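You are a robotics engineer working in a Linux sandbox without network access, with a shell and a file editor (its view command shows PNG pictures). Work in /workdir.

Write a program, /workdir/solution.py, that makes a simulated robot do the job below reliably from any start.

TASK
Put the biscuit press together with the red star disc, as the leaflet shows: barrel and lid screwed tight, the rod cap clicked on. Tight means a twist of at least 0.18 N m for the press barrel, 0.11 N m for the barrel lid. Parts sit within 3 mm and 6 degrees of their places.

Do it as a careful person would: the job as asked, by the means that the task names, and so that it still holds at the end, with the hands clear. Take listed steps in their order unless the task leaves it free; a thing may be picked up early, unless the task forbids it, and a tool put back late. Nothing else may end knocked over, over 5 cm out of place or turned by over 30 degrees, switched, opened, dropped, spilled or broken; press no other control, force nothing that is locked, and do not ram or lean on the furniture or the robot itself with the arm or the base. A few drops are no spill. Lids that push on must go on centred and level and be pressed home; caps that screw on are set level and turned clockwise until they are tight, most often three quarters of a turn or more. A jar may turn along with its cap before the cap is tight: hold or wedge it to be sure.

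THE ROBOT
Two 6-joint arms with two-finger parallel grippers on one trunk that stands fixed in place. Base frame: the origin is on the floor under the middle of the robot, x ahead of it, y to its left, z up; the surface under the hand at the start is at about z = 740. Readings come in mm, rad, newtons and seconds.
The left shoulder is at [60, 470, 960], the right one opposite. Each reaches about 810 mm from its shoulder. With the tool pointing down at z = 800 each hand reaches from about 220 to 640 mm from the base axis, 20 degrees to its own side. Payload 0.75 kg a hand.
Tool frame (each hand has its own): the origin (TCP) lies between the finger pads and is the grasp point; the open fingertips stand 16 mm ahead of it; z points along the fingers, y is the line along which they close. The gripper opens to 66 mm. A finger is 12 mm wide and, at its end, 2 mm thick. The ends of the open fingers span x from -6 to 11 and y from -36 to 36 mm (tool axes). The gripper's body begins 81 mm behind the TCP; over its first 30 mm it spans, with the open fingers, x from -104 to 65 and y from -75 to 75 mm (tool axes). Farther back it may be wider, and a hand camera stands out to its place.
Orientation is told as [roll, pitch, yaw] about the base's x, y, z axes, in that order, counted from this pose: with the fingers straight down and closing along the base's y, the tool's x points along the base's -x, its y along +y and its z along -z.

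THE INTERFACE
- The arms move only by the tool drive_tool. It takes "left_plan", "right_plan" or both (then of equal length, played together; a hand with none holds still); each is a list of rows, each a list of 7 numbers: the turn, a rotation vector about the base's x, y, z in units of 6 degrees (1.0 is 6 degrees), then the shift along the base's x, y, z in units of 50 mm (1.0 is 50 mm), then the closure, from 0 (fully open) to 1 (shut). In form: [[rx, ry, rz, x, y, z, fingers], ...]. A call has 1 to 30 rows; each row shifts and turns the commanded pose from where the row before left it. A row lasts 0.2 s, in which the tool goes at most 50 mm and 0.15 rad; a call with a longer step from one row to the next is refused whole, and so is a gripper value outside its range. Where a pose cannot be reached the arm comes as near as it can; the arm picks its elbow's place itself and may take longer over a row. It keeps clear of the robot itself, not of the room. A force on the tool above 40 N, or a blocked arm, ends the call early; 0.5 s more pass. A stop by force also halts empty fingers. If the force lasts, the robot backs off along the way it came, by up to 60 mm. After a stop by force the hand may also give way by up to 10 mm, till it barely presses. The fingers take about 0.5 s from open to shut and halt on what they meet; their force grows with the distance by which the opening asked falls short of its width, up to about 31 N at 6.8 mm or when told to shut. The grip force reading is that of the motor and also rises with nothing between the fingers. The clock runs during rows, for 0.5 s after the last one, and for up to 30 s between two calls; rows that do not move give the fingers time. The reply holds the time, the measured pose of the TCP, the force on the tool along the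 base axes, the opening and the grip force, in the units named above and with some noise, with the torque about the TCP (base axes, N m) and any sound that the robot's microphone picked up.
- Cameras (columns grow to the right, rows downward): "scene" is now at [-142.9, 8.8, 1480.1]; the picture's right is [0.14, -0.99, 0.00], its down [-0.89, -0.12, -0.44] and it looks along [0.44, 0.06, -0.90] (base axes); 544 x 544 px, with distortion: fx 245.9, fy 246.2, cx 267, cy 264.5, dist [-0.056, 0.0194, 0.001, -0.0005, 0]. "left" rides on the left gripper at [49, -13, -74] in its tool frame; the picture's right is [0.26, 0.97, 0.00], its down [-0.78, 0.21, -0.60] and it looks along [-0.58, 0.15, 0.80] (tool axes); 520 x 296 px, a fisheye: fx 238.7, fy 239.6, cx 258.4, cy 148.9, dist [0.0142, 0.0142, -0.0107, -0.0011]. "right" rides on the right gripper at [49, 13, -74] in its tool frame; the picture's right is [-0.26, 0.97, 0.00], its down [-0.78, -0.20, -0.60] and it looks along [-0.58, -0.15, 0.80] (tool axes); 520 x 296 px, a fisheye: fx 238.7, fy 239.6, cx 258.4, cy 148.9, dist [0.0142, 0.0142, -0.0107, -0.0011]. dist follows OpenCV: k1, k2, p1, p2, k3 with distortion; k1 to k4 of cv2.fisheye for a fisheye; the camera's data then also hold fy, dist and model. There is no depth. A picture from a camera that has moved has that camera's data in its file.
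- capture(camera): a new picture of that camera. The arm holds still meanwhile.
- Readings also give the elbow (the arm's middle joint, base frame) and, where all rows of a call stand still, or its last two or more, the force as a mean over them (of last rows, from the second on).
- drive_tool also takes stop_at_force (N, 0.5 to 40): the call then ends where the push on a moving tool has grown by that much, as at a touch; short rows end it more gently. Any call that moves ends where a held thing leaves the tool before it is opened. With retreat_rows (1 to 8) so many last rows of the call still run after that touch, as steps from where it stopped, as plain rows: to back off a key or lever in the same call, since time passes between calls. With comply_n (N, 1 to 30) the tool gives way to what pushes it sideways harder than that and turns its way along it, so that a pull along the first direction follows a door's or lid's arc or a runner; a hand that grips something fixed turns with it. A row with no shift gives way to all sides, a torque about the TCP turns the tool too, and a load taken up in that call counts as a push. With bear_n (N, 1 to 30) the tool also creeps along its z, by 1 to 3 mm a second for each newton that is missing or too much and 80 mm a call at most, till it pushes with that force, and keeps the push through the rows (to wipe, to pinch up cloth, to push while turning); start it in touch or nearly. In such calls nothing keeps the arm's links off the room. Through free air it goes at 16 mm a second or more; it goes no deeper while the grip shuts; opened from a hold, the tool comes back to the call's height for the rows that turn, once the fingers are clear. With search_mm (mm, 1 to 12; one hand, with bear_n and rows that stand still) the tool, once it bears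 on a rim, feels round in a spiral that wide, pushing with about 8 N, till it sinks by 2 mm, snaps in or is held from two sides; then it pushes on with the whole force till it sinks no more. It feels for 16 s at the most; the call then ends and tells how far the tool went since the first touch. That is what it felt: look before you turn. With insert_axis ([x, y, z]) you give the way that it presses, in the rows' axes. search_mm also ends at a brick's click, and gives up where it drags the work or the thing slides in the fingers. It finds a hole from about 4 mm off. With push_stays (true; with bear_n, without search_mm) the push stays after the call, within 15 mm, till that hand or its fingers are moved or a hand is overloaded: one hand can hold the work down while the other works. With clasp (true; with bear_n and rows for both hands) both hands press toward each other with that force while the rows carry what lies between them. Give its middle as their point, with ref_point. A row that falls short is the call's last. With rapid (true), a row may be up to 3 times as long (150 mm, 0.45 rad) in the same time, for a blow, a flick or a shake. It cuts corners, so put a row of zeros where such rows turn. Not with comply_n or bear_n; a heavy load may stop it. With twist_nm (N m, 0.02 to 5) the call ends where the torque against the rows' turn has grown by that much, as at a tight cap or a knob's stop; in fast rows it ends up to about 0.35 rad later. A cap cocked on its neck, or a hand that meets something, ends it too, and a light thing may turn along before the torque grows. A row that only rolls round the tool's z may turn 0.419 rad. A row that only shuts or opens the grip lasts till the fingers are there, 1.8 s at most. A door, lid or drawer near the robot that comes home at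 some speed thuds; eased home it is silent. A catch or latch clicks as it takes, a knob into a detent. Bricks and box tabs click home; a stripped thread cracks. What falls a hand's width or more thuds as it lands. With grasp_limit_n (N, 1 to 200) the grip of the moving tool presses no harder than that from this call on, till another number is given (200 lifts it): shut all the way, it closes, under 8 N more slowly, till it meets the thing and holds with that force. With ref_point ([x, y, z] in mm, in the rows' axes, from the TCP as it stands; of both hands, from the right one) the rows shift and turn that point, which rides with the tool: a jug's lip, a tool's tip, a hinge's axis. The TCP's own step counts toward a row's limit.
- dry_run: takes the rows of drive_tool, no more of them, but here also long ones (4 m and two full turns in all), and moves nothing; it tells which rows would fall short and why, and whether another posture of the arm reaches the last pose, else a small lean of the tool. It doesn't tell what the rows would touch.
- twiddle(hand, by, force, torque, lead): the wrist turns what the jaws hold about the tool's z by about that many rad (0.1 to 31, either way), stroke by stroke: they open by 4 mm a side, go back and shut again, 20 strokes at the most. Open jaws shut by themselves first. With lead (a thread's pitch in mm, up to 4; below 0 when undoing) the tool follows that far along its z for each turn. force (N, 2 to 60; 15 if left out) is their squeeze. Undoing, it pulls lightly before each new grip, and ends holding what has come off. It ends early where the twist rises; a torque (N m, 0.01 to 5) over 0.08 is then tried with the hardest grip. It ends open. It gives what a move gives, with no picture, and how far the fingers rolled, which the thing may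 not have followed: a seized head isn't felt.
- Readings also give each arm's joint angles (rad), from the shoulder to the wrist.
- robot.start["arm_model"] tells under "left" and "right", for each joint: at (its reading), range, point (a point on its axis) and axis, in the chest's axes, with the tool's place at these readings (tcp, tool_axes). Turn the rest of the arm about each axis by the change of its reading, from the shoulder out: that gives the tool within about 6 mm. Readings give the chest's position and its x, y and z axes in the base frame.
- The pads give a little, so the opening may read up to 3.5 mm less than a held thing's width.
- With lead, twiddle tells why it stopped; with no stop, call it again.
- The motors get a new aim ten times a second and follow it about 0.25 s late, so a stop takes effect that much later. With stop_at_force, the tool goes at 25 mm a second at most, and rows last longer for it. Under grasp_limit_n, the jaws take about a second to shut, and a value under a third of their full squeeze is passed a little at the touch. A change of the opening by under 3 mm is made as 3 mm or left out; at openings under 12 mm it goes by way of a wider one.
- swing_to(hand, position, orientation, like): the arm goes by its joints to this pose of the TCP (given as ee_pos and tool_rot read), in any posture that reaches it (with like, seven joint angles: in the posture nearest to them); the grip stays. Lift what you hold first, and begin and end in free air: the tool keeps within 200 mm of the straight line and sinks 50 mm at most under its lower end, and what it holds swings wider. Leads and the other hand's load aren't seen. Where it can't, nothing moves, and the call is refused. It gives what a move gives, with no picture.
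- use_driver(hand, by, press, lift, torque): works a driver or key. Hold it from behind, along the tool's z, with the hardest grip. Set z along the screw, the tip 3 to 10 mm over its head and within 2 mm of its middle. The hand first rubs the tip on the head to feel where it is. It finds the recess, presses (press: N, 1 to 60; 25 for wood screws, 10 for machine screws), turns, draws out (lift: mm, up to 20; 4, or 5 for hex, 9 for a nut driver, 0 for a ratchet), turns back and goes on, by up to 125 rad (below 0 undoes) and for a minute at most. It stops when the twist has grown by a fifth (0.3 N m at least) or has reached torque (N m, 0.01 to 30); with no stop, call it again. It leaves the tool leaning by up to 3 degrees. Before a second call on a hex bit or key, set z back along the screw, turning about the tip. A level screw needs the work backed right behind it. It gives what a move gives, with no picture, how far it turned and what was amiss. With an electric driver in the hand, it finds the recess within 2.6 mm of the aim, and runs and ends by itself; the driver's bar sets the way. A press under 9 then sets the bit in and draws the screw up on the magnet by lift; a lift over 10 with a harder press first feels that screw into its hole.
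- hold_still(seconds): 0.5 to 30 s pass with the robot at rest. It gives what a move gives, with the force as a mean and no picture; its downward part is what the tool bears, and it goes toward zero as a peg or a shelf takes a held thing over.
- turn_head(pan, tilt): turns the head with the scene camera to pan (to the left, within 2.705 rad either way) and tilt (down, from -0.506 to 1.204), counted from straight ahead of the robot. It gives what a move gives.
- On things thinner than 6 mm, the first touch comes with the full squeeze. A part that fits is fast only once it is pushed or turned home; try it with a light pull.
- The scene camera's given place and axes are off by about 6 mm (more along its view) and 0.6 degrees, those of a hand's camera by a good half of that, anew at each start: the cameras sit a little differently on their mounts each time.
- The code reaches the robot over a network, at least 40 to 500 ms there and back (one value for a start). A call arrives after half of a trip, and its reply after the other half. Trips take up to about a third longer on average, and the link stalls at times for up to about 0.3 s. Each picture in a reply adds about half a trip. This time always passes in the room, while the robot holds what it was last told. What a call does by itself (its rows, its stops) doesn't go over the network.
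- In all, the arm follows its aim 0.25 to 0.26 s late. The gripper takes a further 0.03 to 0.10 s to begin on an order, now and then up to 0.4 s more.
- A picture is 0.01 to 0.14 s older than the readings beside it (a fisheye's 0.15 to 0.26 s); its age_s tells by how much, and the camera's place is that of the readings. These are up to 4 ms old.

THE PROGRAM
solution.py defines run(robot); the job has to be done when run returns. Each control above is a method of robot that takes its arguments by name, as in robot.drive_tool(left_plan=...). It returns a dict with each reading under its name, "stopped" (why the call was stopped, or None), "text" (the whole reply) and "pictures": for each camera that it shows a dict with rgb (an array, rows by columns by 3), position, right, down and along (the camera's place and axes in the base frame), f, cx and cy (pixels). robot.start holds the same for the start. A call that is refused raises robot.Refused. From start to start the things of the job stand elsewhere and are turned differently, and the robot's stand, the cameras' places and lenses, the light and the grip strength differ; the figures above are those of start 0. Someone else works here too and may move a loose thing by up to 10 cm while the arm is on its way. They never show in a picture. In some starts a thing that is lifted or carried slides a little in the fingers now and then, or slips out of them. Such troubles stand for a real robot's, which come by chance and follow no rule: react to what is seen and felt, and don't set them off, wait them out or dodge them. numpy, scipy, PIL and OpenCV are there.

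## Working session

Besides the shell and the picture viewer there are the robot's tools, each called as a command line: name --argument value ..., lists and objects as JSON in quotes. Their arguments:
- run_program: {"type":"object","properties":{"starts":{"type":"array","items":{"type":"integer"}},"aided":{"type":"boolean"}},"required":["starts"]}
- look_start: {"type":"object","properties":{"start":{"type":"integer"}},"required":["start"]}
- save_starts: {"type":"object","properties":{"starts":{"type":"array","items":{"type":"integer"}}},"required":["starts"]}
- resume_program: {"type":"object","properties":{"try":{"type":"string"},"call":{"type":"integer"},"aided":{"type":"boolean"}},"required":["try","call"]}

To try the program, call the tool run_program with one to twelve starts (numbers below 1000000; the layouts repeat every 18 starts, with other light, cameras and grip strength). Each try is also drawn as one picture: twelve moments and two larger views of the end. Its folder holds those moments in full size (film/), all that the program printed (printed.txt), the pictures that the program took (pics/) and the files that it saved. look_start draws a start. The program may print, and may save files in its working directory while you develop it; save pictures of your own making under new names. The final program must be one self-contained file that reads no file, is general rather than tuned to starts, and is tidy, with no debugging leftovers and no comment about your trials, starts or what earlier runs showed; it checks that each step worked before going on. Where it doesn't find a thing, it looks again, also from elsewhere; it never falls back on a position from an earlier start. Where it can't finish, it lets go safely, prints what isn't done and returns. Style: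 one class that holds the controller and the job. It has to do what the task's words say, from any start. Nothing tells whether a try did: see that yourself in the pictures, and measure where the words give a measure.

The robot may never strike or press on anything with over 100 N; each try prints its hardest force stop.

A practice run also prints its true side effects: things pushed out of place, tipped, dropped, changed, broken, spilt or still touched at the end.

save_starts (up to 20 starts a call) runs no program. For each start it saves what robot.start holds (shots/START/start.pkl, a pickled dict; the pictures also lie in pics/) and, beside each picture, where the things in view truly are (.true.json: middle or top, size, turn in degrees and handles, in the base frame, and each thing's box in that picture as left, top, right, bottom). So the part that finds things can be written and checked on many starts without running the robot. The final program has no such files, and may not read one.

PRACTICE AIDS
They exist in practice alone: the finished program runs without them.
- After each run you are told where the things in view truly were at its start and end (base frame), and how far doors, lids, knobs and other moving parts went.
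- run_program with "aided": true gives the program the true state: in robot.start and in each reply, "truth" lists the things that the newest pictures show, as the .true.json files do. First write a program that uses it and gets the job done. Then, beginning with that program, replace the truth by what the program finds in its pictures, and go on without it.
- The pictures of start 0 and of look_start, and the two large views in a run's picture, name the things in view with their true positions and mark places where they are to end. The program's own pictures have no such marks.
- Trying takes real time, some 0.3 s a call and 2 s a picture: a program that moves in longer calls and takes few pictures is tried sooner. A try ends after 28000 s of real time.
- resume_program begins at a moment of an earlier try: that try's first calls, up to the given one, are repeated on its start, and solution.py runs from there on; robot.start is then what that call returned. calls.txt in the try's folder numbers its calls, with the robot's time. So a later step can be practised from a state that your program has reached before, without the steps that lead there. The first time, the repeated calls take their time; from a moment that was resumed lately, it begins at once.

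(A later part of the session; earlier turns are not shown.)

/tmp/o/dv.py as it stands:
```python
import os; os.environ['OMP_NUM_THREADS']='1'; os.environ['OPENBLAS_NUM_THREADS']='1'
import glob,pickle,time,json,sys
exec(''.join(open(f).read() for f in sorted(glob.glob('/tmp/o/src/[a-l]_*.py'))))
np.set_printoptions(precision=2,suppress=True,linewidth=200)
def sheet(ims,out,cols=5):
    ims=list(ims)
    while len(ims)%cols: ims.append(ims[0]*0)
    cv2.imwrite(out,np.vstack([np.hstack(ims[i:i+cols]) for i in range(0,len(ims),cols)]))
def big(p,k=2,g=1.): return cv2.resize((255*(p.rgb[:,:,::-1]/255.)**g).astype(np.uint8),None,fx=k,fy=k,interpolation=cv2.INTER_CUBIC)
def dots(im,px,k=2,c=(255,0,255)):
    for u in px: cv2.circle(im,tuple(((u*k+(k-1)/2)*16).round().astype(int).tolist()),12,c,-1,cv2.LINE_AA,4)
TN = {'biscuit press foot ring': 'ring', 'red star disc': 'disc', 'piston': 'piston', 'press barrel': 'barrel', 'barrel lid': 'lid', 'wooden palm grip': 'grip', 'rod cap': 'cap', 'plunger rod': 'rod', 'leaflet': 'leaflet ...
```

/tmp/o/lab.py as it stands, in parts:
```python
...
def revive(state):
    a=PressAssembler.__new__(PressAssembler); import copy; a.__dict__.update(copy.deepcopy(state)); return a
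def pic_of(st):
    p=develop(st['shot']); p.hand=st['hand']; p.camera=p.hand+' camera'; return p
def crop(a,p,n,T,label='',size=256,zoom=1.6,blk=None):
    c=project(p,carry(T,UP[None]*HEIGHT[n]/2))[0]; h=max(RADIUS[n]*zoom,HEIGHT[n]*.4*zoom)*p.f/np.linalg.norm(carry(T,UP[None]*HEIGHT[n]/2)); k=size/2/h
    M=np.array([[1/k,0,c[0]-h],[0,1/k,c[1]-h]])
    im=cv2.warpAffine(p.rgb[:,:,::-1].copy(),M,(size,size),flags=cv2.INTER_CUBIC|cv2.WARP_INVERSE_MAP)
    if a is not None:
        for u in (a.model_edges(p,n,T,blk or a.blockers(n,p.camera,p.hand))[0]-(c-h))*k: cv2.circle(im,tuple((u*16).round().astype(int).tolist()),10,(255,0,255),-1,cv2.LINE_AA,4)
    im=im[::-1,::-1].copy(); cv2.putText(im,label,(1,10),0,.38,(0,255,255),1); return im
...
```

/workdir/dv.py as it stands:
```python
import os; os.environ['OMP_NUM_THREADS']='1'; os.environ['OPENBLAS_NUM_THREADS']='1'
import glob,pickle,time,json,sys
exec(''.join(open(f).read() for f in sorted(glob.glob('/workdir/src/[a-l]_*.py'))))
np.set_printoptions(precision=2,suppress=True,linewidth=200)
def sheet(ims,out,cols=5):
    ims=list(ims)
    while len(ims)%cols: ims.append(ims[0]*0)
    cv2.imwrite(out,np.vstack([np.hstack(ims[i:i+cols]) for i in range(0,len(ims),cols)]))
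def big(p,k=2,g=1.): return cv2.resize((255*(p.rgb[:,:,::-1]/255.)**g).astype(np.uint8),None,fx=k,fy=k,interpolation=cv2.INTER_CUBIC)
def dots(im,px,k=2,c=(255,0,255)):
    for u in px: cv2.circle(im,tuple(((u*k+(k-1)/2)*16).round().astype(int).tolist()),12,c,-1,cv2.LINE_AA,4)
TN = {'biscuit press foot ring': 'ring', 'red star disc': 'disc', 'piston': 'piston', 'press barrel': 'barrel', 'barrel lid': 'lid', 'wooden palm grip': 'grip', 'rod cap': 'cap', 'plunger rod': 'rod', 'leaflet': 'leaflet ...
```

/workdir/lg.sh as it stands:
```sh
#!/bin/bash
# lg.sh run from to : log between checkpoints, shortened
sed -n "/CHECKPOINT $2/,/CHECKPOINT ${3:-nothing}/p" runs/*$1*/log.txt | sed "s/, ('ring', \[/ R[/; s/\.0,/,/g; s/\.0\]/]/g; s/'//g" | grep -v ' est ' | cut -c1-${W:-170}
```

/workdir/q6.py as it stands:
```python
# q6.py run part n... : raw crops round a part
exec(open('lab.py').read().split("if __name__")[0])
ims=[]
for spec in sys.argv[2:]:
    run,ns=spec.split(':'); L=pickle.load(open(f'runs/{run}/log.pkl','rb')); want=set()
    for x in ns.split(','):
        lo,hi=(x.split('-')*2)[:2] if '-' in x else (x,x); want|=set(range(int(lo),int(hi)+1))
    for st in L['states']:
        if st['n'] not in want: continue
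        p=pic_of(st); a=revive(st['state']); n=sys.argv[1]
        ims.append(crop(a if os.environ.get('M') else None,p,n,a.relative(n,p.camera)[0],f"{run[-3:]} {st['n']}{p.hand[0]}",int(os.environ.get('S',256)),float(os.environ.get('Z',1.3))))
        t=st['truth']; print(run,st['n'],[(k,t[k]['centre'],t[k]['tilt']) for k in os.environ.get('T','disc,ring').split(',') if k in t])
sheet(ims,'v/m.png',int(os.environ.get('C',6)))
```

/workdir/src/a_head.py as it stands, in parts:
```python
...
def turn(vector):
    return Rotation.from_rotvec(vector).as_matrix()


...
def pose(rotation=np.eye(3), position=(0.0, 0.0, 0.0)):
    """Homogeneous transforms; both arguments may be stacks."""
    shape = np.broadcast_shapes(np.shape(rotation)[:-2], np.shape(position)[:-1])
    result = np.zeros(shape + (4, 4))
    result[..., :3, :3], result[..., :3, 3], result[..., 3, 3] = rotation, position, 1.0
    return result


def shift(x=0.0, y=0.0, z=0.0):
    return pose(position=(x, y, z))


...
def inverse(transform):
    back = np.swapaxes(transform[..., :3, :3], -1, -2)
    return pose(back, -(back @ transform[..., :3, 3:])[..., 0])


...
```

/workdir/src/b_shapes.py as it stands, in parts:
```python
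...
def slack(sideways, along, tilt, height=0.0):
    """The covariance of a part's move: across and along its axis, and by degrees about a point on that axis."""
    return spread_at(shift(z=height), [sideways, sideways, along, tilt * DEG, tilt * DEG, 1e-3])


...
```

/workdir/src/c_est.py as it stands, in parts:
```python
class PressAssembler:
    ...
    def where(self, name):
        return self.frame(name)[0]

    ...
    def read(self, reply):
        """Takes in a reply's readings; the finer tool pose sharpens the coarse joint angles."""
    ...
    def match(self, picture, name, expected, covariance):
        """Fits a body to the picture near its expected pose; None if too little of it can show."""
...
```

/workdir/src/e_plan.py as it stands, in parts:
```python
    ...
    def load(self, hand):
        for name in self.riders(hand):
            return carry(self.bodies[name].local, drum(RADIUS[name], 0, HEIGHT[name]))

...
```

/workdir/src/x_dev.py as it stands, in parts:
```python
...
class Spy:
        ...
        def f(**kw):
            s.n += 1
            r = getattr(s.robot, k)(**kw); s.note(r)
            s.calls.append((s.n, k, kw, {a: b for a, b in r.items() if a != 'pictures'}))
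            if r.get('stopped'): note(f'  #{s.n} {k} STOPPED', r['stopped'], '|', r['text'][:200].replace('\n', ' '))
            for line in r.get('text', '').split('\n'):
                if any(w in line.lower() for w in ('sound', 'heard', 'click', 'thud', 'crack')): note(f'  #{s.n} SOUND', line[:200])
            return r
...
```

```bash
cd /workdir && W=170 ./lg.sh 020_start85 fit_grip fit_cap | grep -v leaflet; grep -E "cap" runs/020_start85/log.txt | head -5;  grep -E "cap" runs/020_start80/log.txt | head -5; T=cap Z=2.2 python3 q6.py cap 020_start85:514-560
```

```text
#514 t1161 CHECKPOINT fit_grip
#514 t1161 FIND cap
#517 t1170 detected cap 0.36 [ 265.1 -282.4  757.9] tilt 94
#523 t1197 plan cap right cost 2.8 lean -62 h 10 w 40 [0.5 0.5 1.9 0.3 1.2 0.5]
#525 t1207 r cap! 0.24/123 d6.4,5.7 s0
#525 t1207 SETBACK fit_cap the cap isnt where it was seen
#525 t1207 FIND cap
#529 t1225 plan cap right cost 3.1 lean 62 h 10 w 40 [ 0.5  0.5  1.9  0.3  1.2 -2.7]
#531 t1234 detected cap 0.35 [ 283.1 -282.   751.6] tilt 92
#531 t1234 plan cap right cost 5.1 lean 90 h 10 w 40 [ 0.8  0.1  2.3 -0.1  0.6  1. ]
#534 t1256 r cap 0.48/91 d0,0.0 s0
#536 t1262 r cap 0.44/126 d3.9,2.7 s1
#539 t1266 r cap 0.47/155 d2.2,1.5 s1
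#542 t1270 grip cap at [ 0.4 -0.1 -0.2] axis [57.3  0.2 -0.2]
#543 t1271    width 18.9 29.8
#544 t1274 r cap 0.42/180 d1.8,0.9 s1
#545 t1274 r cap 0.48/106 d1.9,0.4 s0
#553 t1304 l closed press 0.47/229 d2.9,0.2 s1 | plunger 0.47/290 d1.3,0.6 s2 | cap 0.54/53 d2.3,0.8 s1
#558 t1317 l closed press 0.56/127 d1.1,0.1 s0 | plunger 0.43/321 d0.4,0.7 s1 | cap 0.43/76 d1.5,0.3 s0
#559 t1317 r closed press 0.40/137 d0.5,0.2 s0 | plunger 0.44/209 d0.6,0.3 s0 | cap 0.31/103 d1.5,1.7 s15
#559 t1317 miss [-0.6 -0.3 17.8] 0.56
#563 t1324 l closed press 0.58/133 d0.8,0.1 s0 | plunger 0.46/289 d0.4,0.5 s2 | cap 0.64/69 d0.6,1.5 s1
#564 t1324 r closed press 0.46/182 d0.5,0.1 s1 | plunger 0.32/112 d0.8,0.1 s3 | cap 0.47/99 d2,1.5 s7
#564 t1324 miss [ 0.2 -0.3  0.4] 0.56
#565 t1326 sank cap 200 [  0.3   0.3 193.4] [-2.6, -1.6, 2.2] [(cap, [301, -10, 941], 2, 107.0) R[302, -10, 760], 0, 76.0)]
#566 t1328 lowered cap 191 0 [  0.9  -1.  193.4] [-3.2, -1.7, 3] [(cap, [302, -9, 941], 0, 107.0) R[302, -10, 760], 0, 76.0)]
#567 t1329 snap_on 10 3.4 [0.3, -0.9, 13.8] [(cap, [302, -9, 940], 1, 107.0) R[302, -10, 760], 0, 76.0)]
#567 t1329 snap_on 15 3.4 [0.3, -0.9, 13.8] [(cap, [302, -9, 940], 1, 107.0) R[302, -10, 760], 0, 76.0)]
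  #568 SOUND heard: snap
#568 t1331 snap_on 20 2.4 [0.7, -3, 26] [(cap, [303, -10, 939], 0, 106.0) R[302, -10, 760], 0, 76.0)]
#572 t1337 l closed press 0.61/127 d1.1,0.1 s0 | cap 0.48/110 d0,0.0 s1
#573 t1337 l closed press 0.58/127 d1.2,0.1 s0 | cap 0.47/109 d2.4,0.8 s0 | plunger 0.50/264 d0.3,0.5 s3
#573 t1337 confirm cap 192 [  0.1  -0.3 192.2] 0.23
#573 t1337 CHECKPOINT fit_cap
#9 t23 detected cap 0.33 [ 276.1 -274.9  749.6] tilt 9
#10 t32 r lid 0.75/97 d0.0,0.0 s0 | racked rod 0.63/129 d0.0,0.0 s0 | grip 0.55/128 d0.0,0.0 s0 | cap 0.43/55 d0.0,0.0 s0 | leaflet 0.83/55 d0.0,0.0 s0
#19 t61 detected cap 0.33 [ 278.3 -270.6  752. ] tilt 22
#20 t70 r ring 0.52/267 d0.0,0.0 s0 | cap 0.49/52 d0.0,0.0 s0 | leaflet 0.82/79 d0.0,0.0 s0
#41 t147     cap est [ 277.2 -272.5  759.4] tilt 21.7 rel [-119.  -242.4   12.7] true ([277.0, -278.0, 750.0], 90, 80.0)
#7 t8 detected cap 0.41 [397.4 -70.4 758.7] tilt 96
#8 t20 l disc 0.74/57 d0.0,0.0 s0 | blue disc 0.70/76 d0.0,0.0 s0 | yellow disc 0.78/75 d0.0,0.0 s0 | ring 0.57/236 d0.0,0.0 s0 | piston 0.59/129 d0.0,0.0 s0 | cap 0.58/41 d0.0,0.0 s0 | leaflet 0.83/61 d0.0,0.0 s0
#13 t36     cap est [369.9 -74.3 757.7] tilt 96.9 rel [  29.7 -128.4   18.2] true ([379.0, -82.0, 750.0], 86, 15.0)
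020_start85 514 [('cap', [277.0, -278.0, 750.0], 90)]
020_start85 517 [('cap', [277.0, -278.0, 750.0], 90)]
020_start85 519 [('cap', [277.0, -278.0, 750.0], 90)]
020_start85 523 [('cap', [277.0, -278.0, 750.0], 90)]
020_start85 525 [('cap', [277.0, -278.0, 750.0], 90)]
020_start85 527 [('cap', [277.0, -278.0, 750.0], 90)]
020_start85 529 [('cap', [277.0, -278.0, 750.0], 90)]
020_start85 531 [('cap', [277.0, -278.0, 750.0], 90)]
020_start85 535 [('cap', [277.0, -278.0, 750.0], 90)]
020_start85 537 [('cap', [277.0, -278.0, 750.0], 90)]
020_start85 540 [('cap', [277.0, -278.0, 750.0], 90)]
020_start85 545 [('cap', [278.0, -277.0, 779.0], 90)]
020_start85 553 [('cap', [302.0, -10.0, 967.0], 0)]
020_start85 558 [('cap', [302.0, -10.0, 968.0], 0)]
020_start85 559 [('cap', [302.0, -10.0, 968.0], 0)]
```

View /workdir/v/m.png

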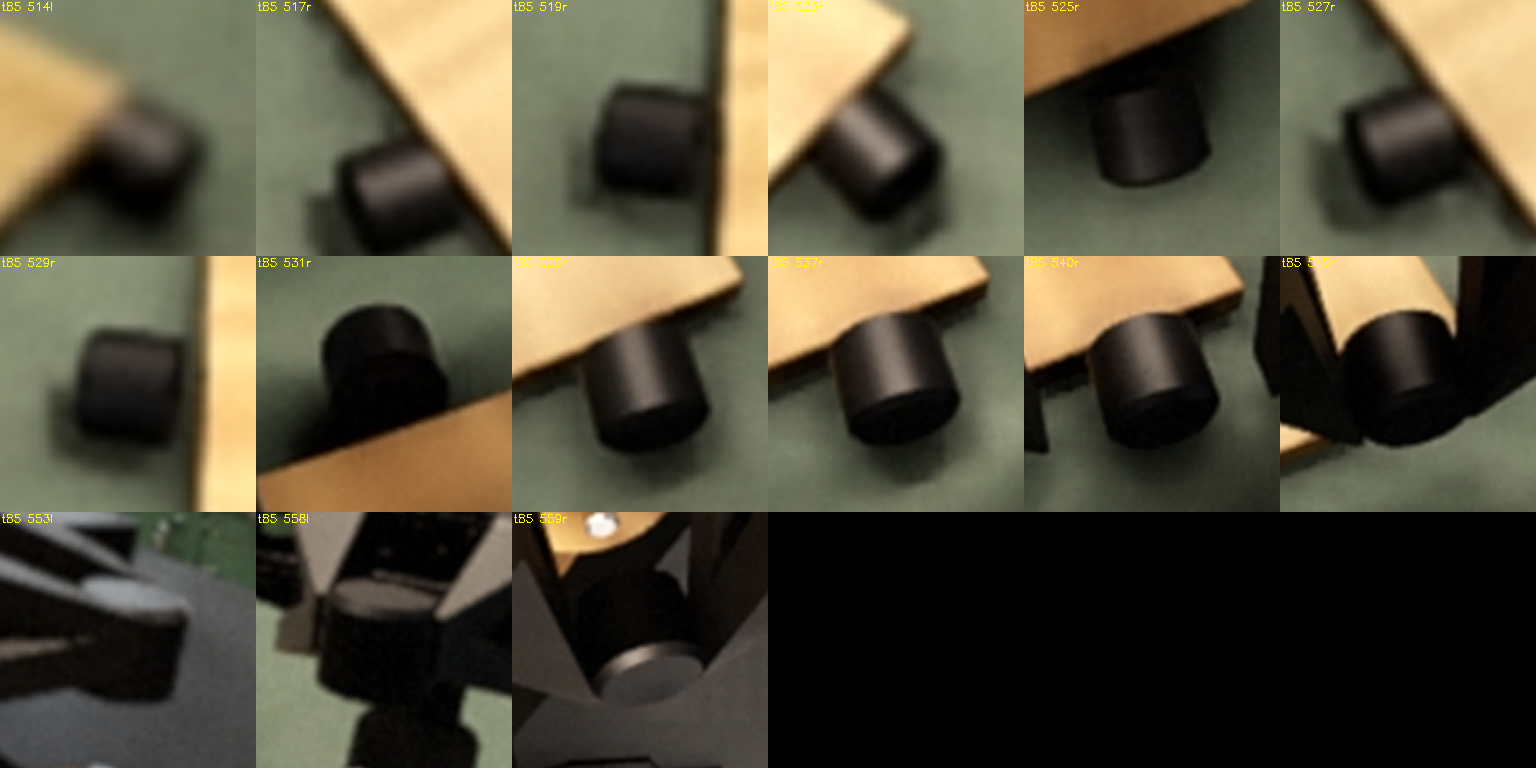

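```bash
cd /workdir && cat > q7.py <<'EOF'
exec(open('lab.py').read().split("if __name__")[0])
L=pickle.load(open('runs/020_start85/log.pkl','rb')); ims=[]
S={x['n']:x for x in L['states']}
good=revive(S[540]['state']).where('cap')
flip=shift(z=16)@pose(turn([np.pi,0,0]))
for n in (517,519,523,525,527,529,531,535,537,540,545,553,558,559,563,564):
    st=S[n]; p=pic_of(st); a=revive(st['state']); out=[]
    T=inverse(a.where(p.camera))@(good if n<545 else a.where('cap'))
    fits=[a.match(p,'cap',T@f,slack(3,3,4,8)) for f in (np.eye(4),flip)]
    print(n,[f'{f.score:.2f}/{f.count}' if f else None for f in fits],'eye',inverse(T)[:3,3].round())
    q=Record(**{**vars(p),'rgb':np.clip(255*(p.rgb/60.)**.7,0,255).astype(np.uint8)})
    ims.append(crop(None,q,'cap',fits[0].pose if fits[0] else T,str(n),192,1.8))
sheet(ims,'v/m.png',8)
EOF
python3 q7.py
```

```text
517 ['0.47/65', '0.49/63'] eye [ 257. -114.   61.]
519 ['0.45/64', '0.36/64'] eye [ 221. -167.  -43.]
523 ['0.54/65', '0.52/60'] eye [254.  98. 106.]
525 ['0.33/120', '0.25/123'] eye [142.  18. -22.]
527 ['0.49/66', '0.50/63'] eye [ 255. -123.   62.]
529 ['0.54/62', '0.43/64'] eye [ 222. -175.  -43.]
531 ['0.49/92', '0.34/140'] eye [  87.   -8. -108.]
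535 ['0.46/125', '0.45/112'] eye [136.  13.  62.]
537 ['0.48/155', '0.52/138'] eye [108.  14.  59.]
540 ['0.43/180', '0.49/155'] eye [91. 14. 57.]
545 ['0.49/107', '0.64/91'] eye [89. 15. 58.]
553 ['0.52/46', '0.63/59'] eye [-36. 141.  53.]
558 ['0.45/74', '0.49/77'] eye [-118.  -18.   45.]
559 ['0.31/103', '0.38/89'] eye [89. 15. 57.]
563 ['0.64/70', '0.72/68'] eye [-117.  -19.   64.]
564 ['0.48/100', '0.67/88'] eye [89. 14. 58.]
```

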